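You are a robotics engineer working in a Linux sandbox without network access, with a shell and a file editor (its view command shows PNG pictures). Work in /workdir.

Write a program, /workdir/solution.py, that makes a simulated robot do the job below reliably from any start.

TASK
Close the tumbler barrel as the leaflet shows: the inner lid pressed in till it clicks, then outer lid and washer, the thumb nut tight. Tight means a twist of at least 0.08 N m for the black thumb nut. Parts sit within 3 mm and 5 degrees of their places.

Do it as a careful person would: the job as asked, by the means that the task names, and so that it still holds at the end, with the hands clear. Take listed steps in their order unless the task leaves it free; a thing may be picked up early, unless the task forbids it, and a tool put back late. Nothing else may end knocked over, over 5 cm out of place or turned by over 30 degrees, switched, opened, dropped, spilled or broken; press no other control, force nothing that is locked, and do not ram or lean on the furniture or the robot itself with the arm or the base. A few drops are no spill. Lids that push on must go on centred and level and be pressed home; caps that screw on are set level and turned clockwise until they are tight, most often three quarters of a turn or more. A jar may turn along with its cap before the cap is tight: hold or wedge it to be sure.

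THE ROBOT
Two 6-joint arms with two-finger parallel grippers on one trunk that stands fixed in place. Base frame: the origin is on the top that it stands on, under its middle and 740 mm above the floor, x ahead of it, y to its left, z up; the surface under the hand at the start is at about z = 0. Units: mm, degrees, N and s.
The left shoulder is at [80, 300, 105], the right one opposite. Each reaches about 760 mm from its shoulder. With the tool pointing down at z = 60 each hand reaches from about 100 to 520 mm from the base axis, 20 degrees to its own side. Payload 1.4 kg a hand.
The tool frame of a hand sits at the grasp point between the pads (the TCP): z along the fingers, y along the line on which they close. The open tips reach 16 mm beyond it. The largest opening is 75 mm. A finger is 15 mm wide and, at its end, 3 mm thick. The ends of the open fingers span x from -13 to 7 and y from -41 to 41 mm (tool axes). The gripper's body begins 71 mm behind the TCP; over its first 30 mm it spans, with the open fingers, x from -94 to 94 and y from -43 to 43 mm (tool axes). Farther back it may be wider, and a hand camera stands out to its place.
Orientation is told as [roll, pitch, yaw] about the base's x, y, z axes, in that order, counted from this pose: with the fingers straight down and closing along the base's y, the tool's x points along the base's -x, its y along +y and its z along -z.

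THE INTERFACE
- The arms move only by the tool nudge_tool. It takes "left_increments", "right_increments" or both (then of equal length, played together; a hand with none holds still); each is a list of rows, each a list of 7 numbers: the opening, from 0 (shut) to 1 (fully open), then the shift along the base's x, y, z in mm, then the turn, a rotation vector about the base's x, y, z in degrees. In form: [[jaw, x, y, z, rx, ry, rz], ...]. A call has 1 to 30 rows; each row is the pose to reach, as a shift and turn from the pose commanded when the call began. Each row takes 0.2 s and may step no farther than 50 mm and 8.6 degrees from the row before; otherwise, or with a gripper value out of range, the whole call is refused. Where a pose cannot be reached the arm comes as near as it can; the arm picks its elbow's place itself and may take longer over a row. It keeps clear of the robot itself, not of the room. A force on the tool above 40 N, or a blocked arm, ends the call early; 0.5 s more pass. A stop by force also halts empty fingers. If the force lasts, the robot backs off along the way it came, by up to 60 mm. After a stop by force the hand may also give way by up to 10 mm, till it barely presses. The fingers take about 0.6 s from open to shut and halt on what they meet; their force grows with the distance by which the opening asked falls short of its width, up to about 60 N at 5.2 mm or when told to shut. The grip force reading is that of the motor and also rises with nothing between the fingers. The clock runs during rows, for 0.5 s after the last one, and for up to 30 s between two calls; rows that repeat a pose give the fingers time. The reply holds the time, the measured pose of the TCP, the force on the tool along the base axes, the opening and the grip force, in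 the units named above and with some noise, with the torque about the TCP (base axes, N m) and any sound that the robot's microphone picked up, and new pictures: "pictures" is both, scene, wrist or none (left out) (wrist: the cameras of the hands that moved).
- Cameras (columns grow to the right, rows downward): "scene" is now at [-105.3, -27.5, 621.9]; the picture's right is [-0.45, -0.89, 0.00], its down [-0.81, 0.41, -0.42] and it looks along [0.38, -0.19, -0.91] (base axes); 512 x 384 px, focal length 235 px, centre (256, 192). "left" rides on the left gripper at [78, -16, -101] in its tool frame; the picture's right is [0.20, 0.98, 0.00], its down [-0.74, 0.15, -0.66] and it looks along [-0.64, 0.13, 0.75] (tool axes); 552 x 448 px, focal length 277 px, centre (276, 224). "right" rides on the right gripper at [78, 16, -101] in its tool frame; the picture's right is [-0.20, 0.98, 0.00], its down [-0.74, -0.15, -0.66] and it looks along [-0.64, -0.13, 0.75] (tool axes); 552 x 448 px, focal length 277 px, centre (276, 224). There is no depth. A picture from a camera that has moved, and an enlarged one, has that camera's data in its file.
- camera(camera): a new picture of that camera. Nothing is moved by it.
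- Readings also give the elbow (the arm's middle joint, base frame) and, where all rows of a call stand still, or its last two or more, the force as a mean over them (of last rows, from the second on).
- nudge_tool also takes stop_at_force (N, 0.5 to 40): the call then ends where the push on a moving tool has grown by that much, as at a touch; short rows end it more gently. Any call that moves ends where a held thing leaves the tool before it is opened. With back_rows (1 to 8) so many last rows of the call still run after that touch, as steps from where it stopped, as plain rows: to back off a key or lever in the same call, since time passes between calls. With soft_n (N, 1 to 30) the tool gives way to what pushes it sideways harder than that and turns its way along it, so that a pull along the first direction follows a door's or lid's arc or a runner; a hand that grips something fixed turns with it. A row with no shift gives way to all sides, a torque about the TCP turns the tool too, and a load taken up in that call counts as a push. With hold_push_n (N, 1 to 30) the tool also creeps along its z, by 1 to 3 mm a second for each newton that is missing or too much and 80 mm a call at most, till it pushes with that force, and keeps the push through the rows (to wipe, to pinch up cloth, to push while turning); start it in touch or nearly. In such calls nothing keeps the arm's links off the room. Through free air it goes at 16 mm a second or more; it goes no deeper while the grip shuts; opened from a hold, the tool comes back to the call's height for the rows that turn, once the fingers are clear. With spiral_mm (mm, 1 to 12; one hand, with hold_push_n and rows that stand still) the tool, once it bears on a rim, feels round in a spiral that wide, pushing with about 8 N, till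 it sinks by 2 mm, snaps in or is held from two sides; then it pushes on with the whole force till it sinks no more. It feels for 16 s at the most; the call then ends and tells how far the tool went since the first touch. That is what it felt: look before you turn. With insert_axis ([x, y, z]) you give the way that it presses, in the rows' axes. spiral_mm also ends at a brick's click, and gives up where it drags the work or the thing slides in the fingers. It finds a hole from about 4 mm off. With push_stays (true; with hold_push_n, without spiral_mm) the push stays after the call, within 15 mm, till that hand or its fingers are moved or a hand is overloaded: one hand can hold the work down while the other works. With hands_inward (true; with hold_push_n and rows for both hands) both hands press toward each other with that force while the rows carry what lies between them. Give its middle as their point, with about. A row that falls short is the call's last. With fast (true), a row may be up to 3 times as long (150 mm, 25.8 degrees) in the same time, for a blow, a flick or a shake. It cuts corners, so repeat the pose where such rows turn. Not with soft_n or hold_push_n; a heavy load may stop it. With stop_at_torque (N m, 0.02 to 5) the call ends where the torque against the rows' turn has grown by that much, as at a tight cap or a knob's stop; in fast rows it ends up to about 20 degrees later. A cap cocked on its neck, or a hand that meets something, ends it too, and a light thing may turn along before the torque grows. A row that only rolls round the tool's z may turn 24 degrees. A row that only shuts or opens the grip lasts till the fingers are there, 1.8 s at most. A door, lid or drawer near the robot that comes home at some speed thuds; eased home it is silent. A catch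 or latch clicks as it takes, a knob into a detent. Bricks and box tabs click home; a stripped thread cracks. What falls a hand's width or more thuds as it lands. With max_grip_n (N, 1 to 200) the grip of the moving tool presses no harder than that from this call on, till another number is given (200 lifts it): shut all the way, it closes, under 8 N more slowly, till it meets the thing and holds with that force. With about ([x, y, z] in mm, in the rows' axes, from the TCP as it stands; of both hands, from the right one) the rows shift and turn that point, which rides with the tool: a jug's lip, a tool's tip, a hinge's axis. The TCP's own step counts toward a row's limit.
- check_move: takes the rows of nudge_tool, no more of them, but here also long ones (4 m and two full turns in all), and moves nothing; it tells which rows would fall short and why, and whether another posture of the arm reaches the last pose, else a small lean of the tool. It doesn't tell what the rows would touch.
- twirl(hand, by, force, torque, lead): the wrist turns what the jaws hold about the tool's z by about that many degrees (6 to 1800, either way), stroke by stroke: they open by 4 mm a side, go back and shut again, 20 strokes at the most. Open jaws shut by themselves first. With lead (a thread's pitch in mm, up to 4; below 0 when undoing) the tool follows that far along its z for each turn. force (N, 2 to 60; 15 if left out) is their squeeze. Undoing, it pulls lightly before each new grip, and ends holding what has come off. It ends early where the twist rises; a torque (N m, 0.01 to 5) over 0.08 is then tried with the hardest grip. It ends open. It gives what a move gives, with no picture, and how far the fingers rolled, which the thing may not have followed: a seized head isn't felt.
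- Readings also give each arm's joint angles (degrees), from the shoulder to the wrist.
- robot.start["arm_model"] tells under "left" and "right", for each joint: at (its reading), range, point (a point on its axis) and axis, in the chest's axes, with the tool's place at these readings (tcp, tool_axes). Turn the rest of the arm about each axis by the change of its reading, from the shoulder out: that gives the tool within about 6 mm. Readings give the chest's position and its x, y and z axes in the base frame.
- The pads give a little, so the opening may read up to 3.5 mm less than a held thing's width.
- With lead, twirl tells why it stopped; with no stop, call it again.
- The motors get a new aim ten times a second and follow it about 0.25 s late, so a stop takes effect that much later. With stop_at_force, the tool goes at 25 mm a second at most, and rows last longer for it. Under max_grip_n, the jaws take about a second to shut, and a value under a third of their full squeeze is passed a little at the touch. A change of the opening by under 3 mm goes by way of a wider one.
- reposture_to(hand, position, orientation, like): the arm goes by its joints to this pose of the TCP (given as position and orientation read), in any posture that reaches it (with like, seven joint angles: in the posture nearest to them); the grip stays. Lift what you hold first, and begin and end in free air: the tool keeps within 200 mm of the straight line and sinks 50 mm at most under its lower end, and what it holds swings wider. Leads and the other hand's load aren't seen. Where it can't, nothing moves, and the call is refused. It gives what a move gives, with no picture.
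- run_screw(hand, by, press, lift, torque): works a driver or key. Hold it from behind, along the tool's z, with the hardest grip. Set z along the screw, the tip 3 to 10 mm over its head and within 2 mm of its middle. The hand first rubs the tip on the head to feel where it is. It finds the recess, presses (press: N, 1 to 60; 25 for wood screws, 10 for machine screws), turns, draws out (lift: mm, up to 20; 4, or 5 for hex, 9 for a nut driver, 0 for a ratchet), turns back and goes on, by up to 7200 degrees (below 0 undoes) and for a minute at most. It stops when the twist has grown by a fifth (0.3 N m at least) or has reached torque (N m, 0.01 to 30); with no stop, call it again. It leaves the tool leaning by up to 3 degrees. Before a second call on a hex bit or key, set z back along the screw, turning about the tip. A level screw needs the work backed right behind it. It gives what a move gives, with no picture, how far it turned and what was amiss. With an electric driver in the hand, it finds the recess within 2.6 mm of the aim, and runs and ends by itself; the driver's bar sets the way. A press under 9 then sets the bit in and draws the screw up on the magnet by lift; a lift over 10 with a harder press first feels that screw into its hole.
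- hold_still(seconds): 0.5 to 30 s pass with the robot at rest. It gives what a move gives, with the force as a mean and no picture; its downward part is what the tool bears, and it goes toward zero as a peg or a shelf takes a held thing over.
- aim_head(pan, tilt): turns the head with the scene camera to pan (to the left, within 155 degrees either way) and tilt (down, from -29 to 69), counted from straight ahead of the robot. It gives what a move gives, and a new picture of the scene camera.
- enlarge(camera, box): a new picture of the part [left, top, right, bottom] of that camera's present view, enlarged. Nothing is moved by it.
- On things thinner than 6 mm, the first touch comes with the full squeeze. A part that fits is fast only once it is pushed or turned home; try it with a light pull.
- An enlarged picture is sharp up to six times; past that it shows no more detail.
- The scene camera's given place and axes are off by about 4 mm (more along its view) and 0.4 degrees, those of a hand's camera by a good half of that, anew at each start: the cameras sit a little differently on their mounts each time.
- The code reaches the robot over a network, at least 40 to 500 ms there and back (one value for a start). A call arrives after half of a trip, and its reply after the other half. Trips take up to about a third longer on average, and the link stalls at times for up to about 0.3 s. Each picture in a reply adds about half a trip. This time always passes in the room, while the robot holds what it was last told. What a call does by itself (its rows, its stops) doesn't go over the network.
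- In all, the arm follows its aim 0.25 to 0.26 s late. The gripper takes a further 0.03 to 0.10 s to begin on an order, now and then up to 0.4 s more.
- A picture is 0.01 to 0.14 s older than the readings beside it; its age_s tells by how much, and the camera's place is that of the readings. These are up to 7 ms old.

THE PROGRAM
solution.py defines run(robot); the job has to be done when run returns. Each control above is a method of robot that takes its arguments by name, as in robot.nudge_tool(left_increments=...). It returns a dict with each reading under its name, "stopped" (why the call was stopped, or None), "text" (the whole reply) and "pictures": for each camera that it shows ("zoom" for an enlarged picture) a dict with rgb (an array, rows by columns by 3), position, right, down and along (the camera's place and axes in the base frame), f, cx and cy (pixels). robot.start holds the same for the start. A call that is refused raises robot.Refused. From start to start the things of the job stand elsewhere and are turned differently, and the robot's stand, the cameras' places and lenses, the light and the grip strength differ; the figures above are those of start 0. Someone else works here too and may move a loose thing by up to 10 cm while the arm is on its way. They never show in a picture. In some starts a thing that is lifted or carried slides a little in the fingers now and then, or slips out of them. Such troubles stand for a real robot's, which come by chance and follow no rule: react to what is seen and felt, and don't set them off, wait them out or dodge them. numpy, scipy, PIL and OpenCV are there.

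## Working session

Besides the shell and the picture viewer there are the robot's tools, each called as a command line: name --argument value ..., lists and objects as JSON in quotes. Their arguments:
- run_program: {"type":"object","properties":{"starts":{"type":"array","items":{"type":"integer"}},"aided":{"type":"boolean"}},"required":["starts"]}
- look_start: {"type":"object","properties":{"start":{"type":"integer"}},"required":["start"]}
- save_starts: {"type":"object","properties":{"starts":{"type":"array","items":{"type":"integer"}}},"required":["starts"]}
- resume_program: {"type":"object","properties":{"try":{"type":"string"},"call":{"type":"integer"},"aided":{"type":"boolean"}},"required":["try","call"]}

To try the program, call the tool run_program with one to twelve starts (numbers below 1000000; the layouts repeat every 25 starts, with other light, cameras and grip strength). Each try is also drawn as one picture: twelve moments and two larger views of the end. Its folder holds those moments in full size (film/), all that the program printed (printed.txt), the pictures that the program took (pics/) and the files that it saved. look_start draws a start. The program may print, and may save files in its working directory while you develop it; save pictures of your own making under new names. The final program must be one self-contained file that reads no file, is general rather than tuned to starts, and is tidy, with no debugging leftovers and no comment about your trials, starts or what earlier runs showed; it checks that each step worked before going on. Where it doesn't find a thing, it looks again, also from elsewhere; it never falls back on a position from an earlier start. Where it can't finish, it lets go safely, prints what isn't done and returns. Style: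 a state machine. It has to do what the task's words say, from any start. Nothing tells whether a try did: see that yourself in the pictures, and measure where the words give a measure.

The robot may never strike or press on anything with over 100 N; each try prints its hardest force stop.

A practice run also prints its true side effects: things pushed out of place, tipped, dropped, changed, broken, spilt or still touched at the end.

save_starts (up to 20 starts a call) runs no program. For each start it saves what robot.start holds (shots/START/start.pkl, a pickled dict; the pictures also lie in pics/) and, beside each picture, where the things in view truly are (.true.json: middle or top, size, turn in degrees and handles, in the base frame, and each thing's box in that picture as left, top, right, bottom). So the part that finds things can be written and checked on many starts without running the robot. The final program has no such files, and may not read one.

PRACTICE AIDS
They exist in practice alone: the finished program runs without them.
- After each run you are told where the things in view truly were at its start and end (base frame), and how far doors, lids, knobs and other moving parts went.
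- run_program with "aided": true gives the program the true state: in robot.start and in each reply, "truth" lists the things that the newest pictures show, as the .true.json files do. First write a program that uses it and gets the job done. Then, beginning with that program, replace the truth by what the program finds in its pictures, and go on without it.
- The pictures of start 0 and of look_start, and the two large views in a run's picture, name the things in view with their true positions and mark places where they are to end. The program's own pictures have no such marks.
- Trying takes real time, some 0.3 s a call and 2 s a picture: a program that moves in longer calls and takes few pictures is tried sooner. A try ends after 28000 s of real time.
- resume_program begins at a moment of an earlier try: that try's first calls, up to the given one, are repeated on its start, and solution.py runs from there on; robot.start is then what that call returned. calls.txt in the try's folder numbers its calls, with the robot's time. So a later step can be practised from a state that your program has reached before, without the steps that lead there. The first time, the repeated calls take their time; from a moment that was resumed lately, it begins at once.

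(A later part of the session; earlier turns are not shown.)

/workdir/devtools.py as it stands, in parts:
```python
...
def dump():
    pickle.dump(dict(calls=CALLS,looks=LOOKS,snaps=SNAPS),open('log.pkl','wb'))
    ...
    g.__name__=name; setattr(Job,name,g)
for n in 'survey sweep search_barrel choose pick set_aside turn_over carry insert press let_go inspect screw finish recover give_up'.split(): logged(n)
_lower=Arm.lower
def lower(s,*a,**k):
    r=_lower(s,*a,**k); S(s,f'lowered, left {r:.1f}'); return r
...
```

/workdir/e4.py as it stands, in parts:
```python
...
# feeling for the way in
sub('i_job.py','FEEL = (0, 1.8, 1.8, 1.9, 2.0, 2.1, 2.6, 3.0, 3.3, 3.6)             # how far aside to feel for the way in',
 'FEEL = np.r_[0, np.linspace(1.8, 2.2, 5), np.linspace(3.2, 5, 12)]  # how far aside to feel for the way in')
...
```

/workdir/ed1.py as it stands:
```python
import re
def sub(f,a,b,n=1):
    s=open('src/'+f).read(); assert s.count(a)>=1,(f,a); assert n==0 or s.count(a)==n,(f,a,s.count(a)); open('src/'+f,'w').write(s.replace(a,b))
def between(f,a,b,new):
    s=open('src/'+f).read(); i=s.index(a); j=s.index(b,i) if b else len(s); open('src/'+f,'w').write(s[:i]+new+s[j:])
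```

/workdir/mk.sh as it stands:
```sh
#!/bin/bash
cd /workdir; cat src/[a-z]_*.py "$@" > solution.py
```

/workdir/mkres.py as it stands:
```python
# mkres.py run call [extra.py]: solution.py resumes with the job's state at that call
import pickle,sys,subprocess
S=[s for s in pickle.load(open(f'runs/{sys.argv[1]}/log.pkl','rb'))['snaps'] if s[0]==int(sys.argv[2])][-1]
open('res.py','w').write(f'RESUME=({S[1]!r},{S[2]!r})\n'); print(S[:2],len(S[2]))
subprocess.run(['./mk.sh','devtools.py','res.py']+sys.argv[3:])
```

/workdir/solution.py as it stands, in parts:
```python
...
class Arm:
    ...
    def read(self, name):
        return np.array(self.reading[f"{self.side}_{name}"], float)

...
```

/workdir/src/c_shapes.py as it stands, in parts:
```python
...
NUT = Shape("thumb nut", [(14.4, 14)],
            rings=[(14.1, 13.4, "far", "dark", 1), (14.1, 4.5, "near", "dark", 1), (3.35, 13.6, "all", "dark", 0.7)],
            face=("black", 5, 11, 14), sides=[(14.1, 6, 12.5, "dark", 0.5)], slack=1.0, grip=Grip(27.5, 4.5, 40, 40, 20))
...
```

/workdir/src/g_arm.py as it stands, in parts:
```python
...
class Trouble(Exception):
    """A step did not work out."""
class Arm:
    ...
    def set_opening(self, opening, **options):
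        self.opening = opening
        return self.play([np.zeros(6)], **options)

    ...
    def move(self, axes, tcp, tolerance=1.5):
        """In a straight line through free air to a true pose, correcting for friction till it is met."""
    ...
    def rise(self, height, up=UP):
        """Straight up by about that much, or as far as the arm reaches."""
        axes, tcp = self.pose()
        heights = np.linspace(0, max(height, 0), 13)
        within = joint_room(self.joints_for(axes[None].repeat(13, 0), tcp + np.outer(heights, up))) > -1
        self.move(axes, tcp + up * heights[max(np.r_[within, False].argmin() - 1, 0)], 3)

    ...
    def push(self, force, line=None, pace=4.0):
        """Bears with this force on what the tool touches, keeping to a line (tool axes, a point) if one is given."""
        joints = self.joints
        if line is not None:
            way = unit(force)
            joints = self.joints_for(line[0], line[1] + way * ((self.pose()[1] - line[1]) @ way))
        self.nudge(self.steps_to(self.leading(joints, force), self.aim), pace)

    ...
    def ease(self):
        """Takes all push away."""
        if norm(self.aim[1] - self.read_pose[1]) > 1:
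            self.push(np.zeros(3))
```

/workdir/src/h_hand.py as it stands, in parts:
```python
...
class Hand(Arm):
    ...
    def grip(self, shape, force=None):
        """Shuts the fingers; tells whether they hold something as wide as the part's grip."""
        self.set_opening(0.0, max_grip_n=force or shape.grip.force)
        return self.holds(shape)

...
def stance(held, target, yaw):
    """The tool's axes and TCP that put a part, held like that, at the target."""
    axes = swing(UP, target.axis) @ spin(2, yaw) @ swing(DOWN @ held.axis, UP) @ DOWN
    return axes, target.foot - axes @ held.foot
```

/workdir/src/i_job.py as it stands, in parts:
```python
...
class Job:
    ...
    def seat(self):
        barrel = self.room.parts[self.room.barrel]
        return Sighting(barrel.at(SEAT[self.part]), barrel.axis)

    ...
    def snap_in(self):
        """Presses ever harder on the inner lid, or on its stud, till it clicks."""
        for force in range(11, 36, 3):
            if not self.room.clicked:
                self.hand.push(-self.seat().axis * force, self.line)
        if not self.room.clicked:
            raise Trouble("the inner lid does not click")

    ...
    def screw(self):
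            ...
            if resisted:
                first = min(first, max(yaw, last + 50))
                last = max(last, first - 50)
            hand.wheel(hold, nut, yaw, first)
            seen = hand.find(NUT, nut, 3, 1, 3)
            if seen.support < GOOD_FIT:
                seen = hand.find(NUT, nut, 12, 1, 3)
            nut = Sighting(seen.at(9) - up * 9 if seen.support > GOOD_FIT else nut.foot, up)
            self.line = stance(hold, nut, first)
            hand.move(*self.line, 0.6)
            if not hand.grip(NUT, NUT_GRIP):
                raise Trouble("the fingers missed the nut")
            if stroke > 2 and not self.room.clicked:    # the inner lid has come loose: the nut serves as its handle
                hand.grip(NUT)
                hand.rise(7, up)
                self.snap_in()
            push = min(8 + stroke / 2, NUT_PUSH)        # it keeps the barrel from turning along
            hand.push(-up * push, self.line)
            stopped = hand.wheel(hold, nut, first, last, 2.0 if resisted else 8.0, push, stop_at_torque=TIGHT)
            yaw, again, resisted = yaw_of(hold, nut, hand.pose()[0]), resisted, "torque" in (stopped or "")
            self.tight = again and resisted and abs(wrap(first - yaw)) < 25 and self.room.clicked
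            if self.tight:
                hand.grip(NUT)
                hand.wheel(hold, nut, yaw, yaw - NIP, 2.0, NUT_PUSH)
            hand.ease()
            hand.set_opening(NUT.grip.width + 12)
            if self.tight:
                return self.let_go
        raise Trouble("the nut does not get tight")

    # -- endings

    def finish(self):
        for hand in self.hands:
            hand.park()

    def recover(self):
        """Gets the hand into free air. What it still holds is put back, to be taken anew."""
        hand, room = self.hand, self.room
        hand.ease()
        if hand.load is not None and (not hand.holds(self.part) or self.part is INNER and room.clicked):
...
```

```bash
cd /workdir && tail -42 runs/028_start63/log.txt | cut -c1-200
```

```text
[70] wheel 193>13 at 13 tcp [   7.87 -159.38  118.09] roll -78 F [0.4 0.6 7.1] M [ 0.01 -0.11  0.03] w 26.4
[70] ([9.0, -152.0, 106.0], -91.0, 0, [99.0, 113.0]) ([9.0, -151.0, 40.0], 121.0) -179.0 15.0
[73] wheel 13>196 at -164 tcp [   8.31 -157.48  120.6 ] roll 74 F [ 0.8 -1.6 -1.4] M [ 0.06  0.03 -0.05] w 39.4
[74]  look 6 NUT foot [-0.21  1.19 20.38] off [-0.12 -0.49  0.35] tilt 0.3 sup 0.78 seen 1.00 at [   8.4  -158.66  100.22]
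[80] wheel 196>16 at 17 tcp [   8.2  -159.11  117.03] roll -74 F [0.1 2.5 9.8] M [-0.06 -0.05  0.08] w 26.2
[80] ([9.0, -152.0, 106.0], 89.0, 0, [99.0, 113.0]) ([9.0, -151.0, 40.0], 121.0) 179.0 15.0
[83] wheel 17>197 at -163 tcp [   7.75 -158.32  119.09] roll 75 F [-1.2  0.8  0.9] M [ 0.02 -0.06 -0.05] w 39.2
[84]  look 7 NUT foot [ 0.87  0.62 19.53] off [ 0.51 -0.37  0.39] tilt 0.1 sup 0.80 seen 1.00 at [   8.71 -158.7    99.57]
[88] wheel 197>17 at 17 tcp [   9.2  -160.06  116.62] roll -73 F [-0.4  1.3  8.7] M [ 0.05 -0.09  0.09] w 26.2
[88] ([9.0, -152.0, 105.0], -90.0, 1, [98.0, 112.0]) ([9.0, -151.0, 40.0], 121.0) 177.0 15.0
[91] wheel 17>194 at -166 tcp [   8.05 -159.36  119.42] roll 73 F [-0.4  0.7  1.1] M [ 0.05  0.   -0.04] w 39.2
[92]  look 8 NUT foot [ 0.93 -0.23 20.32] off [ 0.25 -0.15  0.24] tilt 0.1 sup 0.80 seen 1.00 at [   8.88 -158.91   99.1 ]
[100] wheel 194>14 at 15 tcp [   7.98 -158.99  116.53] roll -76 F [1.5 1.1 9.5] M [0.2  0.02 0.1 ] w 26.2
[100] ([9.0, -152.0, 105.0], 89.0, 0, [98.0, 112.0]) ([9.0, -151.0, 40.0], 120.0) 174.0 15.0
[103] wheel 15>198 at -163 tcp [   7.12 -156.55  120.66] roll 75 F [-0.4 -0.3  0.7] M [ 0.08  0.02 -0.11] w 40.3
[104]  look 9 NUT foot [ 0.97  2.59 22.32] off [ 0.19 -0.64  0.34] tilt 0.2 sup 0.78 seen 1.00 at [   8.78 -158.52   98.31]
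[112] wheel 198>18 at 18 tcp [   8.49 -158.94  115.69] roll -73 F [0.  0.5 8.8] M [ 0.02 -0.11  0.07] w 26.2
[112] ([8.0, -152.0, 104.0], -89.0, 1, [97.0, 111.0]) ([9.0, -152.0, 40.0], 120.0) 174.0 15.0
[115] wheel 18>198 at -163 tcp [   5.4 -156.4  119.1] roll 75 F [0.1 1.1 1. ] M [ 0.02 -0.02 -0.01] w 39.2
[116]  look 10 NUT foot [ 2.16  2.83 21.05] off [ 0.05 -0.14  0.11] tilt 0.1 sup 0.74 seen 1.00 at [   8.24 -158.47   98.03]
[125] wheel 198>18 at 18 tcp [   8.13 -159.03  115.9 ] roll -72 F [1.6 0.9 9. ] M [0.15 0.01 0.07] w 26.4
[125] ([9.0, -152.0, 104.0], 92.0, 0, [97.0, 111.0]) ([9.0, -152.0, 40.0], 120.0) 172.0 15.0
[128] wheel 18>198 at -162 tcp [   8.11 -157.3   119.06] roll 77 F [0.  0.4 0.2] M [0.07 0.02 0.02] w 39.4
[129]  look 11 NUT foot [-0.25  1.86 21.7 ] off [-0.02  0.09  0.44] tilt 0.1 sup 0.73 seen 1.00 at [   8.28 -158.81   97.33]
[134] wheel 198>18 at 18 tcp [   9.79 -159.75  112.83] roll -72 F [-0.1  1.3 10.6] M [-0.02 -0.22  0.02] w 26.2
[134] ([10.0, -152.0, 102.0], -88.0, 0, [95.0, 109.0]) ([9.0, -152.0, 40.0], 120.0) 171.0 14.0
[137] wheel 18>198 at -162 tcp [   7.02 -160.13  115.68] roll 76 F [-1.2  1.3  0. ] M [ 0.04  0.02 -0.06] w 40.3
[138]  look 12 NUT foot [ 2.33 -0.48 18.72] off [0.83 0.07 0.14] tilt 0.2 sup 0.73 seen 1.00 at [   9.   -159.08   96.95]
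[144] wheel 198>18 at 19 tcp [   8.71 -158.79  114.6 ] roll -70 F [-0.2  1.9  9.2] M [ 0.17 -0.09  0.07] w 26.4
[144] ([9.0, -151.0, 103.0], 92.0, 1, [96.0, 110.0]) ([9.0, -152.0, 40.0], 120.0) 14.0 14.0
[147] wheel 19>196 at -164 tcp [  10.13 -156.87  117.73] roll 75 F [0.3 1.5 0.8] M [ 0.04 -0.02 -0.04] w 39.4
[148]  look 13 NUT foot [-1.81  1.25 21.05] off [ 0.05 -1.12  0.1 ] tilt 0.1 sup 0.74 seen 1.00 at [   8.65 -158.39   96.68]
[156] wheel 196>16 at 17 tcp [   8.51 -159.3   114.38] roll -74 F [0.6 0.6 9.4] M [ 0.   -0.03  0.1 ] w 26.2
[156] ([9.0, -152.0, 103.0], -87.0, 0, [96.0, 110.0]) ([9.0, -152.0, 40.0], 120.0) -165.0 14.0
[159] wheel 17>194 at -166 tcp [   8.67 -157.95  117.26] roll 72 F [1.9 2.2 1.7] M [0.05 0.1  0.08] w 39.2
[160]  look 14 NUT foot [-0.55  1.48 20.61] off [-0.24  0.29 -0.2 ] tilt 0.1 sup 0.74 seen 1.00 at [   8.43 -159.27   96.64]
[176] lowered, left 13.0 tcp [   7.67 -159.76  128.82] roll 72 F [-0.6  0.5  6.5] M [-0.09  0.03  0.05] w 0.0
[177] push 11 tcp [   8.16 -160.24  128.33] roll 72 F [-0.2 -1.6  9.8] M [-0.03  0.08 -0.06] w 0.0
[177] ([9.0, -152.0, 91.0], -165.0, 0, [69.0, 113.0]) ([9.0, -152.0, 103.0], -87.0, 0, [96.0, 110.0])
[178] HEARD snap
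[178] push 14 tcp [   8.13 -159.98  127.29] roll 72 F [-1.1 -0.8 13. ] M [-0.03  0.   -0.04] w 0.0
[178] ([9.0, -152.0, 90.0], -165.0, 0, [68.0, 112.0]) ([9.0, -152.0, 102.0], -87.0, 0, [95.0, 109.0])
```

```bash
cd /workdir && cat > e7.py <<'E'
from ed1 import *
f='i_job.py'
sub(f,'''            if stroke > 2 and not self.room.clicked:    # the inner lid has come loose: the nut serves as its handle
                hand.grip(NUT)
                hand.rise(7, up)
                self.snap_in()
''','')
sub(f,'''            self.line = stance(hold, nut, first)
            hand.move(*self.line, 0.6)
''','''            hand.move(*stance(hold, nut, first), 0.6)
''')
sub(f,'hand.push(-up * push, self.line)','hand.push(-up * push, stance(hold, nut, first))')
sub(f,'''            if self.tight:
                return self.let_go
        raise Trouble("the nut does not get tight")
''','''            if self.tight:
                return self.let_go
            if not self.room.clicked and (resisted or stroke > 24 or (nut.foot - self.seat().foot) @ up < 3.5):
                self.line = stance(hold, nut, yaw)
                return self.press_stud
        raise Trouble("the nut does not get tight")

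    def press_stud(self):
        """The inner lid has popped out again: the shut fingers press it home by the stud that shows above the nut."""
        hand, (axes, tcp), up = self.hand, self.line, self.seat().axis
        hand.rise(22, up)
        hand.set_opening(0.0)
        hand.move(axes, tcp + up * 18, 0.5)
        hand.lower(axes, tcp, up)
        self.snap_in()
        hand.ease()
        hand.rise(20, up)
        return self.search_barrel
''')
E
python3 e7.py; sed -i "s/inspect screw finish/inspect screw press_stud finish/" devtools.py
cat > x3.py <<'E'
def stop(j):
    if j.troubles>3: dump(); raise SystemExit
HOOKS['recover']=stop
E
python3 mkres.py 024_start63 317 x3.py
```

```text
(317, 'screw') 6540
```

resume_program --try "024_start63" --call 317 --aided true

```text
start 63: the program ran to its end; ended at 811 s after 213 calls; force stops 0; side effects: none; picture: runs/029_start63/film.png
truly, at the start (base frame, mm): tumbler barrel middle [9.0, -151.0, 40.0], turned 121.0 degrees; outer lid middle [337.0, -244.0, 19.0], turned -123.0 degrees; brass washer middle [192.0, -243.0, 18.0], turned 147.0 degrees; inner lid middle [231.0, -132.0, 31.0], turned 94.0 degrees; black thumb nut middle [63.0, 54.0, 7.0], turned 65.0 degrees; lid board middle [264.0, -224.0, 9.0], turned -33.0 degrees; tumbler barrel leaflet middle [338.0, 63.0, 133.0], turned -50.0 degrees; purple display cloth middle [698.0, -364.0, 16.0], its own corners [[671.0, -373.0, 1.0], [752.0, -449.0, 1.0], [702.0, -441.0, 3.0], [729.0, -288.0, 1.0]], 31% lying open; yellow dusting cloth middle [584.0, -564.0, 21.0], its own corners [[612.0, -506.0, 1.0], [646.0, -603.0, 1.0], [573.0, -609.0, 1.0], [508.0, -490.0, 1.0]], 22% lying open
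truly, at the end (base frame, mm): tumbler barrel middle [9.0, -151.0, 40.0], turned 122.0 degrees; outer lid middle [10.0, -151.0, 84.0], turned 15.0 degrees; inner lid middle [9.0, -151.0, 90.0], turned 169.0 degrees; black thumb nut middle [9.0, -151.0, 102.0], turned -122.0 degrees; lid board middle [264.0, -224.0, 9.0], turned -33.0 degrees; tumbler barrel leaflet middle [338.0, 63.0, 133.0], turned -50.0 degrees
Trouble: the right arm was held up
The barrel is closed.
```

```bash
cd /workdir && tail -42 runs/029_start63/log.txt | cut -c1-200; cat st.py
```

```text
[132] == press_stud NUT right t=688
[148] lowered, left 11.0 tcp [   7.94 -159.4   128.14] roll -72 F [0.  0.5 6.3] M [-0.13 -0.13  0.01] w 1.1
[149] HEARD snap
[151] == search_barrel NUT right t=712
[154]  look 11 WITH_OUTER foot [-19.15 -10.56 140.79] off [ 0.5   1.44 -0.39] tilt 0.2 sup 0.80 seen 1.00 at [   6.94 -159.94    0.  ]
[155]  look 12 CLOSED foot [-19.15 -10.55 140.79] off [ 0.5   1.45 -0.39] tilt 0.2 sup 0.82 seen 1.00 at [   6.94 -159.95    0.  ]
[156]  look 13 NUT foot [-19.09   1.23  45.14] off [ 0.85  0.07 -1.75] tilt 1.7 sup 0.73 seen 1.00 at [   7.62 -159.89   96.37]
[156] SITS thumb nut False [ 0.63 -0.3   1.37] tilt 1.7 sup 0.73
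[156] == choose NUT right t=717
[156] tilt 0 aside None err [ 0.09 -0.32  0.25  1.01 -1.13 -3.28 -1.83 -4.42 -7.51  0.33]
[156] == pick NUT right t=717
[159]  look 14 NUT foot [ 3.24 -1.52 58.72] off [ 1.16 -0.84 -0.71] tilt 3.0 sup 0.71 seen 1.00 at [   9.1  -159.68   96.74]
[162] TROUBLE the right arm was held up
[162] == recover NUT right t=728
[163] == choose NUT right t=730
[163] tilt 0 aside None err [ 0.09 -0.32  0.25  1.01 -1.13 -3.28 -1.83 -4.42 -7.51  0.33]
[163] == pick NUT right t=730
[166]  look 15 NUT foot [-0.5   1.51 60.23] off [-0.85  0.82  0.61] tilt 4.4 sup 0.70 seen 1.00 at [   8.53 -158.73   95.74]
[168]  look 16 NUT foot [-1.09  2.9  35.27] off [ 0.09  0.95 -0.42] tilt 1.3 sup 0.71 seen 1.00 at [   7.79 -158.91   96.02]
[172] lowered, left 0.2 tcp [   7.92 -158.91  115.47] roll -20 F [-0.6 -0.1  1.2] M [-0.01 -0.03  0.  ] w 47.5
[173] == screw NUT right t=746
[177] wheel 78>198 at -162 tcp [   7.36 -158.59  114.  ] roll 76 F [-0.7 -2.7 -3.4] M [ 0.16  0.04 -0.08] w 41.8
[178]  look 17 NUT foot [ 1.84  0.8  17.77] off [ 1.75  0.06 -1.79] tilt 0.2 sup 0.72 seen 1.00 at [   9.18 -158.67   96.21]
[184] wheel 198>18 at 18 tcp [   8.82 -158.77  114.93] roll -72 F [-0.4  3.1  7.4] M [-0.06 -0.13 -0.09] w 26.4
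[184] ([9.0, -152.0, 102.0], -89.0, 0, [95.0, 109.0]) ([9.0, -152.0, 40.0], 120.0) 175.0 14.0
[187] wheel 18>195 at -165 tcp [   8.82 -155.94  118.63] roll 74 F [-0.9  1.1  2.4] M [ 0.02 -0.06 -0.02] w 39.4
[188]  look 18 NUT foot [-1.17  2.92 22.76] off [-0.25 -0.49  0.47] tilt 0.1 sup 0.72 seen 1.00 at [   8.28 -158.76   95.82]
[196] STOP stopped in row 5 (right hand): the torque grew by the amount asked; the commanded pose is now the measured one
[196] wheel 195>15 at 165 tcp [   8.47 -157.89  115.07] roll 47 F [ 0.1  1.6 -0.9] M [ 0.02 -0.08  0.06] w 26.4
[196] ([9.0, -151.0, 102.0], -117.0, 0, [95.0, 109.0]) ([9.0, -151.0, 40.0], 122.0) 175.0 15.0
[198] wheel 165>165 at 164 tcp [   7.88 -158.22  115.53] roll 47 F [-0.6  1.6  0. ] M [ 0.03 -0.01 -0.02] w 39.6
[199]  look 19 NUT foot [ 0.56 -0.38 19.96] off [-0.23 -1.09  0.18] tilt 0.1 sup 0.74 seen 1.00 at [   8.56 -157.96   95.57]
[204] STOP stopped in row 3 (right hand): the torque grew by the amount asked; the commanded pose is now the measured one
[204] wheel 165>115 at 163 tcp [   9.39 -158.3   113.97] roll 46 F [-0.4 -1.8  0.3] M [ 0.04 -0.08  0.02] w 26.6
[204] ([9.0, -151.0, 102.0], -118.0, 0, [95.0, 109.0]) ([9.0, -151.0, 40.0], 122.0) 174.0 16.0
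[206] wheel 163>155 at 158 tcp [   8.99 -158.5   113.19] roll 42 F [-2.5  0.9 10.9] M [-0.17 -0.05  0.23] w 26.4
[208] == let_go NUT right t=803
[209] == inspect NUT right t=804
[210]  look 20 CLOSED foot [ -1.49  -0.01 139.78] off [ 1.51 -1.14 -0.27] tilt 0.1 sup 0.81 seen 0.95 at [   8.88 -158.76   -0.09]
[211]  look 21 NUT foot [-0.34 -0.12 43.88] off [ 0.31 -0.48 -1.02] tilt 0.7 sup 0.70 seen 1.00 at [   9.19 -158.67   95.82]
[211] SITS thumb nut True [0.29 0.02 0.91] tilt 0.7 sup 0.70
[211] == finish [] right t=804
import sys,glob,re
for f in sorted(glob.glob(f'runs/{sys.argv[1]}_*/log.txt')):
    out=[];cur=None
    for l in open(f):
        m=re.search(r'== (\w+) (.*) (left|right) t=(\d+)',l)
        if m:
            cur=m[1]; t=m[4]
            if cur in('insert',): out.append(m[2][:3].upper()+m[3][0]+':')
            elif cur in('set_aside','sweep','search_barrel','give_up','finish','turn_over'): out.append('<'+cur+'>')
        elif 'TROUBLE' in l: out.append('!'+l.split('TROUBLE')[1].strip()[:48]+'!')
        elif 'HEARD' in l: out.append(l.split()[-1])
        elif 'sunk' in l and cur=='insert': out.append(l.split()[3])
        elif 'rubbed' in l: out.append('rub')
        elif 'STOP' in l: out.append('T' if 'torque' in l else 'STOP('+l[20:90].strip()+')')
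        elif 'Traceback' in l or 'REFUSED' in l: out.append('EXC')
        last=l if l.strip() else last
    print(f.split('/')[1][4:],' '.join(out),'t='+t,last.split()[0])
```

```bash
cd /workdir && grep -n "press_stud" src/i_job.py devtools.py | cut -c1-150 && ./mk.sh devtools.py && python3 -c "import ast;ast.parse(open('solution.py').read())" && echo built
```

```text
src/i_job.py:470:                return self.press_stud
src/i_job.py:473:    def press_stud(self):
devtools.py:67:for n in 'survey sweep search_barrel choose pick set_aside turn_over carry insert press let_go inspect screw press_stud finish recover 
built
```

run_program --starts '[72,63,122,113,120,119,121,104,101,116]' --aided true

```text
start 72: the program ran to its end; ended at 541 s after 342 calls; force stops 0; side effects: none; picture: runs/030_start72/film.png
truly, at the start (base frame, mm): tumbler barrel middle [179.0, -205.0, 40.0], turned -130.0 degrees; outer lid middle [601.0, -117.0, 19.0], turned -157.0 degrees; brass washer middle [428.0, -204.0, 18.0], turned 173.0 degrees; inner lid middle [316.0, -158.0, 22.0], turned -80.0 degrees; black thumb nut middle [555.0, -272.0, 11.0], turned -139.0 degrees; lid board middle [484.0, -155.0, 9.0], turned -7.0 degrees; tumbler barrel leaflet middle [313.0, 115.0, 133.0], turned -2.0 degrees
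truly, at the end (base frame, mm): tumbler barrel middle [180.0, -206.0, 40.0], turned -129.0 degrees; outer lid middle [180.0, -207.0, 84.0], turned -170.0 degrees; inner lid middle [180.0, -206.0, 90.0], turned -74.0 degrees; black thumb nut middle [180.0, -206.0, 102.0], turned 6.0 degrees; tumbler barrel leaflet middle [313.0, 115.0, 133.0], turned -2.0 degrees; lid board middle [484.0, -155.0, 9.0], turned -7.0 degrees
The barrel is closed.

start 63: the program ran to its end; ended at 662 s after 496 calls; force stops 0; side effects: none; picture: runs/030_start63/film.png
truly, at the start (base frame, mm): tumbler barrel middle [9.0, -151.0, 40.0], turned 121.0 degrees; outer lid middle [337.0, -244.0, 19.0], turned -123.0 degrees; brass washer middle [192.0, -243.0, 18.0], turned 147.0 degrees; inner lid middle [231.0, -132.0, 31.0], turned 94.0 degrees; black thumb nut middle [63.0, 54.0, 7.0], turned 65.0 degrees; lid board middle [264.0, -224.0, 9.0], turned -33.0 degrees; tumbler barrel leaflet middle [338.0, 63.0, 133.0], turned -50.0 degrees; purple display cloth middle [698.0, -364.0, 16.0], its own corners [[671.0, -373.0, 1.0], [752.0, -449.0, 1.0], [702.0, -441.0, 3.0], [729.0, -288.0, 1.0]], 31% lying open; yellow dusting cloth middle [584.0, -564.0, 21.0], its own corners [[612.0, -506.0, 1.0], [646.0, -603.0, 1.0], [573.0, -609.0, 1.0], [508.0, -490.0, 1.0]], 22% lying open
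truly, at the end (base frame, mm): tumbler barrel middle [6.0, -144.0, 40.0], turned 121.0 degrees; outer lid middle [285.0, -240.0, 19.0], turned -108.0 degrees; brass washer middle [192.0, -243.0, 18.0], turned 147.0 degrees; inner lid middle [6.0, -144.0, 90.0], turned 167.0 degrees; black thumb nut middle [63.0, 54.0, 7.0], turned 65.0 degrees; lid board middle [264.0, -224.0, 9.0], turned -33.0 degrees; tumbler barrel leaflet middle [338.0, 63.0, 133.0], turned -50.0 degrees
Trouble: the right arm fell short
Trouble: the right arm was held up
Trouble: the right arm was held up
Trouble: the right arm was held up
Trouble: the right arm was held up
Trouble: the right arm was held up
Trouble: the right arm fell short
Trouble: the right arm was held up
Trouble: the right arm was held up
Trouble: the right arm was held up
Trouble: the right arm fell short
Not done: the outer lid put on, the washer put on, the thumb nut tightened

start 122: the program ran to its end; ended at 564 s after 345 calls; force stops 0; side effects: none; picture: runs/030_start122/film.png
truly, at the start (base frame, mm): tumbler barrel middle [179.0, -205.0, 40.0], turned -130.0 degrees; outer lid middle [601.0, -117.0, 19.0], turned -157.0 degrees; brass washer middle [428.0, -204.0, 18.0], turned 173.0 degrees; inner lid middle [316.0, -158.0, 22.0], turned -80.0 degrees; black thumb nut middle [555.0, -272.0, 11.0], turned -139.0 degrees; lid board middle [484.0, -155.0, 9.0], turned -7.0 degrees; tumbler barrel leaflet middle [313.0, 115.0, 133.0], turned -2.0 degrees
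truly, at the end (base frame, mm): tumbler barrel middle [179.0, -205.0, 40.0], turned -129.0 degrees; outer lid middle [179.0, -205.0, 84.0], turned -172.0 degrees; inner lid middle [179.0, -205.0, 90.0], turned -74.0 degrees; black thumb nut middle [179.0, -205.0, 102.0], turned 6.0 degrees; tumbler barrel leaflet middle [313.0, 115.0, 133.0], turned -2.0 degrees; lid board middle [484.0, -155.0, 9.0], turned -7.0 degrees
The barrel is closed.

start 113: the program ran to its end; ended at 1022 s after 781 calls; force stops 0; side effects: none; picture: runs/030_start113/film.png
truly, at the start (base frame, mm): tumbler barrel middle [9.0, -151.0, 40.0], turned 121.0 degrees; outer lid middle [337.0, -244.0, 19.0], turned -123.0 degrees; brass washer middle [192.0, -243.0, 18.0], turned 147.0 degrees; inner lid middle [231.0, -132.0, 31.0], turned 94.0 degrees; black thumb nut middle [63.0, 54.0, 7.0], turned 65.0 degrees; lid board middle [264.0, -224.0, 9.0], turned -33.0 degrees; tumbler barrel leaflet middle [338.0, 63.0, 133.0], turned -50.0 degrees; purple display cloth middle [698.0, -364.0, 16.0], its own corners [[671.0, -373.0, 1.0], [752.0, -449.0, 1.0], [702.0, -441.0, 3.0], [729.0, -288.0, 1.0]], 31% lying open; yellow dusting cloth middle [584.0, -564.0, 21.0], its own corners [[612.0, -506.0, 1.0], [646.0, -603.0, 1.0], [573.0, -609.0, 1.0], [508.0, -490.0, 1.0]], 22% lying open
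truly, at the end (base frame, mm): tumbler barrel middle [12.0, -152.0, 40.0], turned 120.0 degrees; outer lid middle [12.0, -152.0, 84.0], turned -20.0 degrees; inner lid middle [12.0, -152.0, 90.0], turned 153.0 degrees; black thumb nut middle [12.0, -152.0, 102.0], turned 168.0 degrees; lid board middle [264.0, -224.0, 9.0], turned -33.0 degrees; tumbler barrel leaflet middle [338.0, 63.0, 133.0], turned -50.0 degrees
Trouble: the inner lid does not click
Trouble: the right arm was held up
Trouble: the inner lid does not click
Trouble: the right arm fell short
Trouble: the right arm was stopped on its way: stopped in row 8 (right hand): the held thing left the tool; the commanded pose is now the measured one
Trouble: the washer does not sit where it belongs
The barrel is closed.

start 120: the program ran to its end; ended at 662 s after 423 calls; force stops 0; side effects: none; picture: runs/030_start120/film.png
truly, at the start (base frame, mm): tumbler barrel middle [194.0, 238.0, 40.0], turned 19.0 degrees; outer lid middle [185.0, -139.0, 19.0], turned 169.0 degrees; brass washer middle [122.0, -33.0, 18.0], turned 95.0 degrees; inner lid middle [216.0, 29.0, 31.0], turned 39.0 degrees; black thumb nut middle [71.0, 89.0, 7.0], turned -74.0 degrees; purple display cloth middle [386.0, -501.0, 16.0], its own corners [[361.0, -488.0, 1.0], [365.0, -599.0, 1.0], [334.0, -558.0, 3.0], [462.0, -469.0, 1.0]], 31% lying open; tumbler barrel leaflet middle [444.0, 85.0, 133.0], turned -91.0 degrees; lid board middle [181.0, -79.0, 9.0], turned -85.0 degrees; yellow dusting cloth middle [163.0, -562.0, 21.0], its own corners [[224.0, -541.0, 1.0], [181.0, -633.0, 1.0], [125.0, -586.0, 1.0], [163.0, -456.0, 1.0]], 22% lying open
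truly, at the end (base frame, mm): tumbler barrel middle [193.0, 236.0, 40.0], turned 18.0 degrees; outer lid middle [193.0, 236.0, 84.0], turned -32.0 degrees; inner lid middle [193.0, 236.0, 90.0], turned 62.0 degrees; black thumb nut middle [193.0, 236.0, 102.0], turned -112.0 degrees; purple display cloth middle [386.0, -501.0, 16.0], its own corners [[361.0, -488.0, 1.0], [365.0, -599.0, 1.0], [334.0, -558.0, 3.0], [462.0, -469.0, 1.0]], 31% lying open; tumbler barrel leaflet middle [444.0, 85.0, 133.0], turned -91.0 degrees; yellow dusting cloth middle [163.0, -562.0, 21.0], its own corners [[224.0, -541.0, 1.0], [181.0, -633.0, 1.0], [125.0, -586.0, 1.0], [163.0, -456.0, 1.0]], 22% lying open; lid board middle [181.0, -79.0, 9.0], turned -85.0 degrees
The barrel is closed.

start 119: the program ran to its end; ended at 893 s after 460 calls; force stops 0; side effects: none; picture: runs/030_start119/film.png
truly, at the start (base frame, mm): tumbler barrel middle [280.0, -95.0, 40.0], turned -170.0 degrees; outer lid middle [599.0, -127.0, 19.0], turned 94.0 degrees; brass washer middle [448.0, -210.0, 18.0], turned -172.0 degrees; inner lid middle [487.0, -119.0, 31.0], turned 22.0 degrees; black thumb nut middle [217.0, -192.0, 7.0], turned -110.0 degrees; tumbler barrel leaflet middle [339.0, 135.0, 133.0], turned 12.0 degrees; lid board middle [490.0, -149.0, 9.0], turned 8.0 degrees
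truly, at the end (base frame, mm): tumbler barrel middle [281.0, -96.0, 40.0], turned -169.0 degrees; outer lid middle [282.0, -96.0, 84.0], turned 127.0 degrees; brass washer middle [282.0, -96.0, 94.0], turned 47.0 degrees; inner lid middle [281.0, -96.0, 90.0], turned 28.0 degrees; black thumb nut middle [281.0, -96.0, 102.0], turned -9.0 degrees; tumbler barrel leaflet middle [339.0, 135.0, 133.0], turned 12.0 degrees; lid board middle [490.0, -149.0, 9.0], turned 8.0 degrees
Trouble: the right arm was stopped: stopped in row 6 (right hand): the held thing left the tool; the commanded pose is now the measured one
The barrel is closed.

start 121: the program ran to its end; ended at 642 s after 428 calls; force stops 0; side effects: none; picture: runs/030_start121/film.png
truly, at the start (base frame, mm): tumbler barrel middle [245.0, -227.0, 40.0], turned -165.0 degrees; outer lid middle [568.0, -103.0, 19.0], turned -14.0 degrees; brass washer middle [414.0, -198.0, 18.0], turned 175.0 degrees; inner lid middle [358.0, -128.0, 31.0], turned -9.0 degrees; black thumb nut middle [480.0, -289.0, 7.0], turned -130.0 degrees; lid board middle [469.0, -147.0, 9.0], turned -5.0 degrees; tumbler barrel leaflet middle [319.0, 96.0, 133.0], turned 2.0 degrees
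truly, at the end (base frame, mm): tumbler barrel middle [245.0, -227.0, 40.0], turned -162.0 degrees; outer lid middle [245.0, -228.0, 84.0], turned -25.0 degrees; inner lid middle [245.0, -227.0, 90.0], turned -32.0 degrees; black thumb nut middle [245.0, -227.0, 102.0], turned -123.0 degrees; tumbler barrel leaflet middle [319.0, 96.0, 133.0], turned 2.0 degrees; lid board middle [469.0, -147.0, 9.0], turned -5.0 degrees
The barrel is closed.

start 104: the program ran to its end; ended at 728 s after 432 calls; force stops 0; side effects: none; picture: runs/030_start104/film.png
truly, at the start (base frame, mm): tumbler barrel middle [175.0, 212.0, 40.0], turned 153.0 degrees; outer lid middle [234.0, -195.0, 19.0], turned -74.0 degrees; brass washer middle [117.0, -52.0, 18.0], turned 99.0 degrees; inner lid middle [242.0, -51.0, 31.0], turned -43.0 degrees; black thumb nut middle [281.0, 93.0, 7.0], turned -145.0 degrees; purple display cloth middle [386.0, -501.0, 16.0], its own corners [[361.0, -488.0, 1.0], [365.0, -599.0, 1.0], [334.0, -558.0, 3.0], [462.0, -469.0, 1.0]], 31% lying open; tumbler barrel leaflet middle [436.0, 63.0, 133.0], turned -89.0 degrees; lid board middle [179.0, -93.0, 9.0], turned -81.0 degrees; yellow dusting cloth middle [163.0, -562.0, 21.0], its own corners [[224.0, -541.0, 1.0], [181.0, -633.0, 1.0], [125.0, -586.0, 1.0], [163.0, -456.0, 1.0]], 22% lying open
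truly, at the end (base frame, mm): tumbler barrel middle [175.0, 211.0, 40.0], turned 153.0 degrees; outer lid middle [174.0, 210.0, 84.0], turned -24.0 degrees; inner lid middle [175.0, 211.0, 90.0], turned -103.0 degrees; black thumb nut middle [175.0, 211.0, 102.0], turned -114.0 degrees; purple display cloth middle [386.0, -501.0, 16.0], its own corners [[361.0, -488.0, 1.0], [365.0, -599.0, 1.0], [334.0, -558.0, 3.0], [462.0, -469.0, 1.0]], 31% lying open; yellow dusting cloth middle [163.0, -562.0, 21.0], its own corners [[224.0, -541.0, 1.0], [181.0, -633.0, 1.0], [125.0, -586.0, 1.0], [163.0, -456.0, 1.0]], 22% lying open; tumbler barrel leaflet middle [436.0, 63.0, 133.0], turned -89.0 degrees; lid board middle [179.0, -93.0, 9.0], turned -81.0 degrees
The barrel is closed.

start 101: the program ran to its end; ended at 729 s after 458 calls; force stops 0; side effects: none; picture: runs/030_start101/film.png
truly, at the start (base frame, mm): tumbler barrel middle [220.0, 138.0, 40.0], turned -124.0 degrees; outer lid middle [232.0, -212.0, 17.0], turned -116.0 degrees; brass washer middle [114.0, -48.0, 18.0], turned 95.0 degrees; inner lid middle [205.0, 1.0, 31.0], turned 79.0 degrees; black thumb nut middle [63.0, 130.0, 7.0], turned -62.0 degrees; purple display cloth middle [386.0, -551.0, 16.0], its own corners [[361.0, -538.0, 1.0], [365.0, -649.0, 1.0], [334.0, -608.0, 3.0], [462.0, -519.0, 1.0]], 31% lying open; tumbler barrel leaflet middle [440.0, 52.0, 133.0], turned -95.0 degrees; lid board middle [173.0, -93.0, 9.0], turned -85.0 degrees; yellow dusting cloth middle [163.0, -612.0, 21.0], its own corners [[224.0, -591.0, 1.0], [181.0, -683.0, 1.0], [125.0, -636.0, 1.0], [163.0, -506.0, 1.0]], 22% lying open
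truly, at the end (base frame, mm): tumbler barrel middle [218.0, 139.0, 40.0], turned -125.0 degrees; outer lid middle [218.0, 139.0, 84.0], turned -50.0 degrees; inner lid middle [218.0, 139.0, 90.0], turned 90.0 degrees; black thumb nut middle [218.0, 139.0, 102.0], turned -69.0 degrees; purple display cloth middle [386.0, -551.0, 16.0], its own corners [[361.0, -538.0, 1.0], [365.0, -649.0, 1.0], [334.0, -608.0, 3.0], [462.0, -519.0, 1.0]], 31% lying open; tumbler barrel leaflet middle [440.0, 52.0, 133.0], turned -95.0 degrees; lid board middle [173.0, -93.0, 9.0], turned -85.0 degrees; yellow dusting cloth middle [163.0, -612.0, 21.0], its own corners [[224.0, -591.0, 1.0], [181.0, -683.0, 1.0], [125.0, -636.0, 1.0], [163.0, -506.0, 1.0]], 22% lying open
The barrel is closed.

start 116: the program ran to its end; ended at 751 s after 458 calls; force stops 0; side effects: none; picture: runs/030_start116/film.png
truly, at the start (base frame, mm): tumbler barrel middle [214.0, 184.0, 40.0], turned 67.0 degrees; outer lid middle [209.0, -234.0, 15.0], turned 97.0 degrees; inner lid middle [71.0, 116.0, 22.0], turned 41.0 degrees; black thumb nut middle [278.0, 59.0, 7.0], turned 1.0 degrees; purple display cloth middle [386.0, -501.0, 16.0], its own corners [[361.0, -488.0, 1.0], [365.0, -599.0, 1.0], [334.0, -558.0, 3.0], [462.0, -469.0, 1.0]], 31% lying open; tumbler barrel leaflet middle [419.0, 59.0, 133.0], turned -87.0 degrees; lid board middle [188.0, -97.0, 9.0], turned -88.0 degrees; yellow dusting cloth middle [163.0, -562.0, 21.0], its own corners [[224.0, -541.0, 1.0], [181.0, -633.0, 1.0], [125.0, -586.0, 1.0], [163.0, -456.0, 1.0]], 22% lying open
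truly, at the end (base frame, mm): tumbler barrel middle [213.0, 184.0, 40.0], turned 67.0 degrees; outer lid middle [213.0, 184.0, 84.0], turned 179.0 degrees; inner lid middle [213.0, 184.0, 90.0], turned 46.0 degrees; black thumb nut middle [213.0, 184.0, 102.0], turned 100.0 degrees; purple display cloth middle [386.0, -501.0, 16.0], its own corners [[361.0, -488.0, 1.0], [365.0, -599.0, 1.0], [334.0, -558.0, 3.0], [462.0, -469.0, 1.0]], 31% lying open; yellow dusting cloth middle [163.0, -562.0, 21.0], its own corners [[224.0, -541.0, 1.0], [181.0, -633.0, 1.0], [125.0, -586.0, 1.0], [163.0, -456.0, 1.0]], 22% lying open; lid board middle [188.0, -97.0, 9.0], turned -88.0 degrees; tumbler barrel leaflet middle [419.0, 59.0, 133.0], turned -87.0 degrees
The barrel is closed.
```

```bash
cd /workdir; python3 st.py 030; grep -n "==\|TROUBLE\|tilt .* aside" runs/030_start63/log.txt | cut -c1-130 | sed -n 1,75p; cat src/d_kin.py
```

```text
start101 INNl: 7.5 8.3 7.5 8.9 8.8 snap -2.9 OUTr: 23.6 23.9 -0.1 WASl: 6.1 NUTl: 4.6 T T <finish> t=723 [456]
start104 INNl: 9.3 9.7 -1.3 snap <set_aside> OUTl: 4.5 WASl: 5.7 NUTl: 3.4 T T <finish> t=721 [430]
start113 INNr: 4.4 !the inner lid does not click! <set_aside> INNr: 7.6 11.1 10.4 12.2 10.3 11.6 12.2 11.6 !the right arm was held up! <set_aside> INNr: 10.6 12.2 1.7 !the inner lid does not click! <set_aside> INNr: 10.2 10.7 10.2 12.0 1.1 snap !the right arm fell short! <set_aside> STOP(n row 8 (right hand): the held thing left the tool; the commanded pose) !the right arm was stopped on its way: stopped in! <search_barrel> OUTr: 6.4 WASr: 3.8 !the washer does not sit where it belongs! <search_barrel> NUTr: 5.0 T T <finish> t=1016 [779]
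start116 INNl: 8.7 -0.3 snap <set_aside> OUTl: 4.0 WASl: 2.9 NUTl: 13.3 14.1 14.4 3.2 T T <finish> t=743 [456]
start119 INNr: 0.5 snap STOP(row 6 (right hand): the held thing left the tool; the commanded pose) !the right arm was stopped: stopped in row 6 (rig! <search_barrel> <set_aside> OUTr: 5.9 WASr: 3.5 NUTr: 4.7 T T T <finish> t=886 [458]
start120 INNl: -0.8 snap OUTl: -2.7 WASl: 17.2 18.2 18.2 18.1 17.7 5.5 NUTl: 3.5 T T <finish> t=654 [421]
start121 INNr: 1.0 snap OUTr: -0.1 WASr: 18.2 18.5 5.0 NUTr: 6.1 T T T <finish> t=637 [426]
start122 INNr: 1.6 snap OUTr: -0.6 WASr: 3.5 NUTr: 5.0 T T <finish> t=557 [343]
start63 !the right arm fell short! <set_aside> INNr: 10.5 11.3 0.5 snap OUTr: !the right arm was held up! <set_aside> OUTr: !the right arm was held up! <set_aside> OUTr: !the right arm was held up! <set_aside> OUTr: !the right arm was held up! <set_aside> OUTr: !the right arm was held up! <set_aside> !the right arm fell short! <set_aside> OUTr: !the right arm was held up! <set_aside> OUTr: !the right arm was held up! <set_aside> OUTr: !the right arm was held up! <set_aside> !the right arm fell short! <give_up> <finish> t=657 [494]
start72 INNr: 0.5 snap OUTr: -1.3 WASr: 3.9 NUTr: 5.4 T T <finish> t=536 [340]
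1:[0] == survey INNER right t=0
3:[9] == choose INNER right t=10
8:[17] tilt 0 aside None err [ 0.23 -0.34  0.41  0.71 -0.73 -0.34 -1.84 -4.07 -5.96  0.67]
9:[17] == choose INNER right t=52
10:[17] tilt 0 aside None err [ 0.23 -0.34  0.41  0.71 -0.73 -0.34 -1.84 -4.07 -5.96  0.67]
11:[17] == pick INNER right t=52
16:[32] == carry INNER right t=70
17:[33] TROUBLE the right arm fell short
18:[33] == recover INNER right t=76
19:[34] == set_aside INNER right t=81
22:[47] == choose INNER right t=98
23:[47] tilt 0 aside None err [ 0.14 -0.36  0.13  1.06 -0.72 -2.17 -1.68 -3.76 -6.23  0.69]
24:[47] == pick INNER right t=98
29:[59] == carry INNER right t=110
33:[64] == insert INNER right t=117
44:[105] == press INNER right t=160
46:[112] == let_go INNER right t=167
47:[115] == inspect INNER right t=172
51:[117] == choose OUTER right t=172
52:[117] tilt 0 aside None err [ 0.19 -0.38  0.38  0.76 -0.84 -2.86 -1.63 -3.43 -6.32  0.66]
53:[117] == pick OUTER right t=172
56:[120] == choose OUTER right t=179
57:[120] tilt 0 aside None err [ 0.19 -0.4   0.39  0.78 -0.85 -2.88 -1.63 -3.51 -6.26  0.72]
58:[120] == pick OUTER right t=179
63:[141] == carry OUTER right t=201
68:[146] == insert OUTER right t=210
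70:[150] TROUBLE the right arm was held up
71:[150] == recover OUTER right t=214
72:[151] == set_aside OUTER right t=216
75:[164] == choose OUTER right t=234
76:[164] tilt 0 aside None err [ 0.19 -0.47  0.37  0.85 -0.89 -3.05 -1.57 -3.72 -6.18  0.86]
77:[164] == pick OUTER right t=234
82:[177] == carry OUTER right t=248
86:[182] == insert OUTER right t=256
88:[186] TROUBLE the right arm was held up
89:[186] == recover OUTER right t=260
90:[187] == set_aside OUTER right t=262
93:[201] == choose OUTER right t=281
94:[201] tilt 0 aside None err [ 0.21 -0.47  0.44  0.76 -0.93 -3.06 -1.61 -3.68 -6.21  0.83]
95:[201] == pick OUTER right t=281
100:[216] == carry OUTER right t=297
104:[221] == insert OUTER right t=308
106:[225] TROUBLE the right arm was held up
107:[225] == recover OUTER right t=311
108:[226] == set_aside OUTER right t=314
111:[239] == choose OUTER right t=331
112:[239] tilt 0 aside None err [ 0.2  -0.43  0.4   0.78 -0.92 -3.06 -1.61 -3.59 -6.27  0.78]
113:[239] == pick OUTER right t=331
118:[251] == carry OUTER right t=343
122:[256] == insert OUTER right t=354
124:[260] TROUBLE the right arm was held up
125:[260] == recover OUTER right t=358
126:[261] == set_aside OUTER right t=361
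129:[275] == choose OUTER right t=378
130:[275] tilt 0 aside None err [ 0.23 -0.41  0.52  0.67 -0.94 -3.06 -1.26 -3.55 -6.23  0.76]
131:[275] == pick OUTER right t=378
136:[291] == carry OUTER right t=395
140:[296] == insert OUTER right t=402
142:[300] TROUBLE the right arm was held up
143:[300] == recover OUTER right t=405
144:[301] == set_aside OUTER right t=408
147:[314] == choose OUTER right t=424
148:[314] tilt 0 aside None err [ 0.21 -0.42  0.48  0.71 -0.9  -2.96 -1.45 -3.58 -6.21  0.79]
149:[314] == pick OUTER right t=424
154:[327] == carry OUTER right t=437
155:[328] TROUBLE the right arm fell short
156:[328] == recover OUTER right t=444
157:[329] == set_aside OUTER right t=449
160:[342] == choose OUTER right t=464
161:[342] tilt 0 aside None err [ 0.21 -0.42  0.55  0.64 -0.91 -2.96 -1.48 -3.54 -6.17  0.8 ]
162:[342] == pick OUTER right t=464
167:[360] == carry OUTER right t=483
171:[365] == insert OUTER right t=494
173:[369] TROUBLE the right arm was held up
174:[369] == recover OUTER right t=498

# ---------------------------------------------------------------- arm geometry

ARM_AXIS = {"left": np.array([60.0, 300.0, 0.0]), "right": np.array([60.0, -300.0, 0.0])}
SHOULDER = np.array([20.0, 0.0, 105.0])
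UPPER_ARM, FOREARM, FOREARM_BEND, WRIST_LINK = 264.0, 252.25, 103.76, 74.0
WRIST_TO_TCP = np.array([44.0, 0.0, 166.3])
# Joints: bearing of the arm's plane, shoulder, elbow, wrist pitch, sideways lean, roll.
JOINT_LOW = np.array([-140.0, -60.0, 26.0, -85.0, -85.0, -116.0])
JOINT_HIGH = np.array([140.0, 112.0, 170.0, 87.0, 85.0, 116.0])


def spin(axis, degrees):
    """Rotation matrices about base axis 0, 1 or 2."""
    a = np.radians(np.asarray(degrees, float))
    i, j = (axis + 1) % 3, (axis + 2) % 3
    m = np.zeros(a.shape + (3, 3))
    m[..., axis, axis] = 1
    m[..., i, i] = m[..., j, j] = np.cos(a)
    m[..., j, i], m[..., i, j] = np.sin(a), -np.sin(a)
    return m


def forward(side, joints):
    """Tool axes, TCP, and the shoulder, elbow and wrist points, for one or many sets of joints."""
    q = np.moveaxis(np.asarray(joints, float), -1, 0)
    plane = spin(2, q[0])
    shoulder = ARM_AXIS[side] + plane @ SHOULDER
    elbow = shoulder + (plane @ spin(1, q[1]))[..., 2] * UPPER_ARM
    wrist = elbow + (plane @ spin(1, q[1] + q[2] - FOREARM_BEND))[..., 0] * FOREARM
    link = plane @ spin(1, q[1] + q[2] + q[3] - 180)
    axes = link @ spin(0, q[4]) @ spin(2, q[5]) @ DOWN
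    return axes, wrist - link[..., 2] * WRIST_LINK + axes @ WRIST_TO_TCP, (shoulder, elbow, wrist)


def inverse(side, axes, tcp):
    """Joints for one or many tool poses; NaN where the arm is too short."""
    centre = tcp - axes @ WRIST_TO_TCP - ARM_AXIS[side]
    bearing = np.degrees(np.arctan2(centre[..., 1], centre[..., 0]))
    m = spin(2, -bearing) @ axes @ DOWN
    pitch = np.arctan2(m[..., 0, 2], m[..., 2, 2])
    lean = -np.degrees(np.arcsin(np.clip(m[..., 1, 2], -1, 1)))
    roll = np.degrees(np.arctan2(m[..., 1, 0], m[..., 1, 1]))
    out = np.hypot(centre[..., 0], centre[..., 1]) + WRIST_LINK * np.sin(pitch) - SHOULDER[0]
    up = centre[..., 2] + WRIST_LINK * np.cos(pitch) - SHOULDER[2]
    span = np.hypot(out, up)
    with np.errstate(invalid="ignore", divide="ignore"):
        shoulder = np.arctan2(out, up) - np.arccos((UPPER_ARM ** 2 + span ** 2 - FOREARM ** 2) / (2 * UPPER_ARM * span))
    rise = np.degrees(np.arctan2(up - UPPER_ARM * np.cos(shoulder), out - UPPER_ARM * np.sin(shoulder)))
    shoulder, arm = np.degrees(shoulder), FOREARM_BEND - rise
    return np.stack([bearing, shoulder, arm - shoulder, np.degrees(pitch) + 180 - arm, lean, roll], -1)


def joint_room(joints):
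    """Degrees to the nearest joint limit; negative beyond it or out of reach."""
    return np.nan_to_num(np.minimum(joints - JOINT_LOW, JOINT_HIGH - joints).min(-1), nan=-99.0)


def hand_balls(side, opening):
    """Balls (x, y, z, radius) in the tool frame that cover the hand and its camera."""
    y, eye = opening / 2, 16 if side == "right" else -16
    finger = [(0, y + 2, 11, 5), (-2, y + 6, -6, 10), (-6, y + 12, -28, 16), (-10, y + 17, -52, 22),
              (-45, y + 17, -62, 22), (-70, y + 17, -66, 20), (-20, 25, -85, 25), (-68, 25, -85, 26)]
    body = [(-44, 0, -120, 36), (-44, 0, -165, 45), (-44, 0, -205, 45), (-80, 0, -110, 20),
            (15, eye / 2, -125, 12), (45, eye, -115, 12), (82, eye, -104, 21)]
    return np.array(finger + [(x, -y, z, r) for x, y, z, r in finger] + body, float)
```

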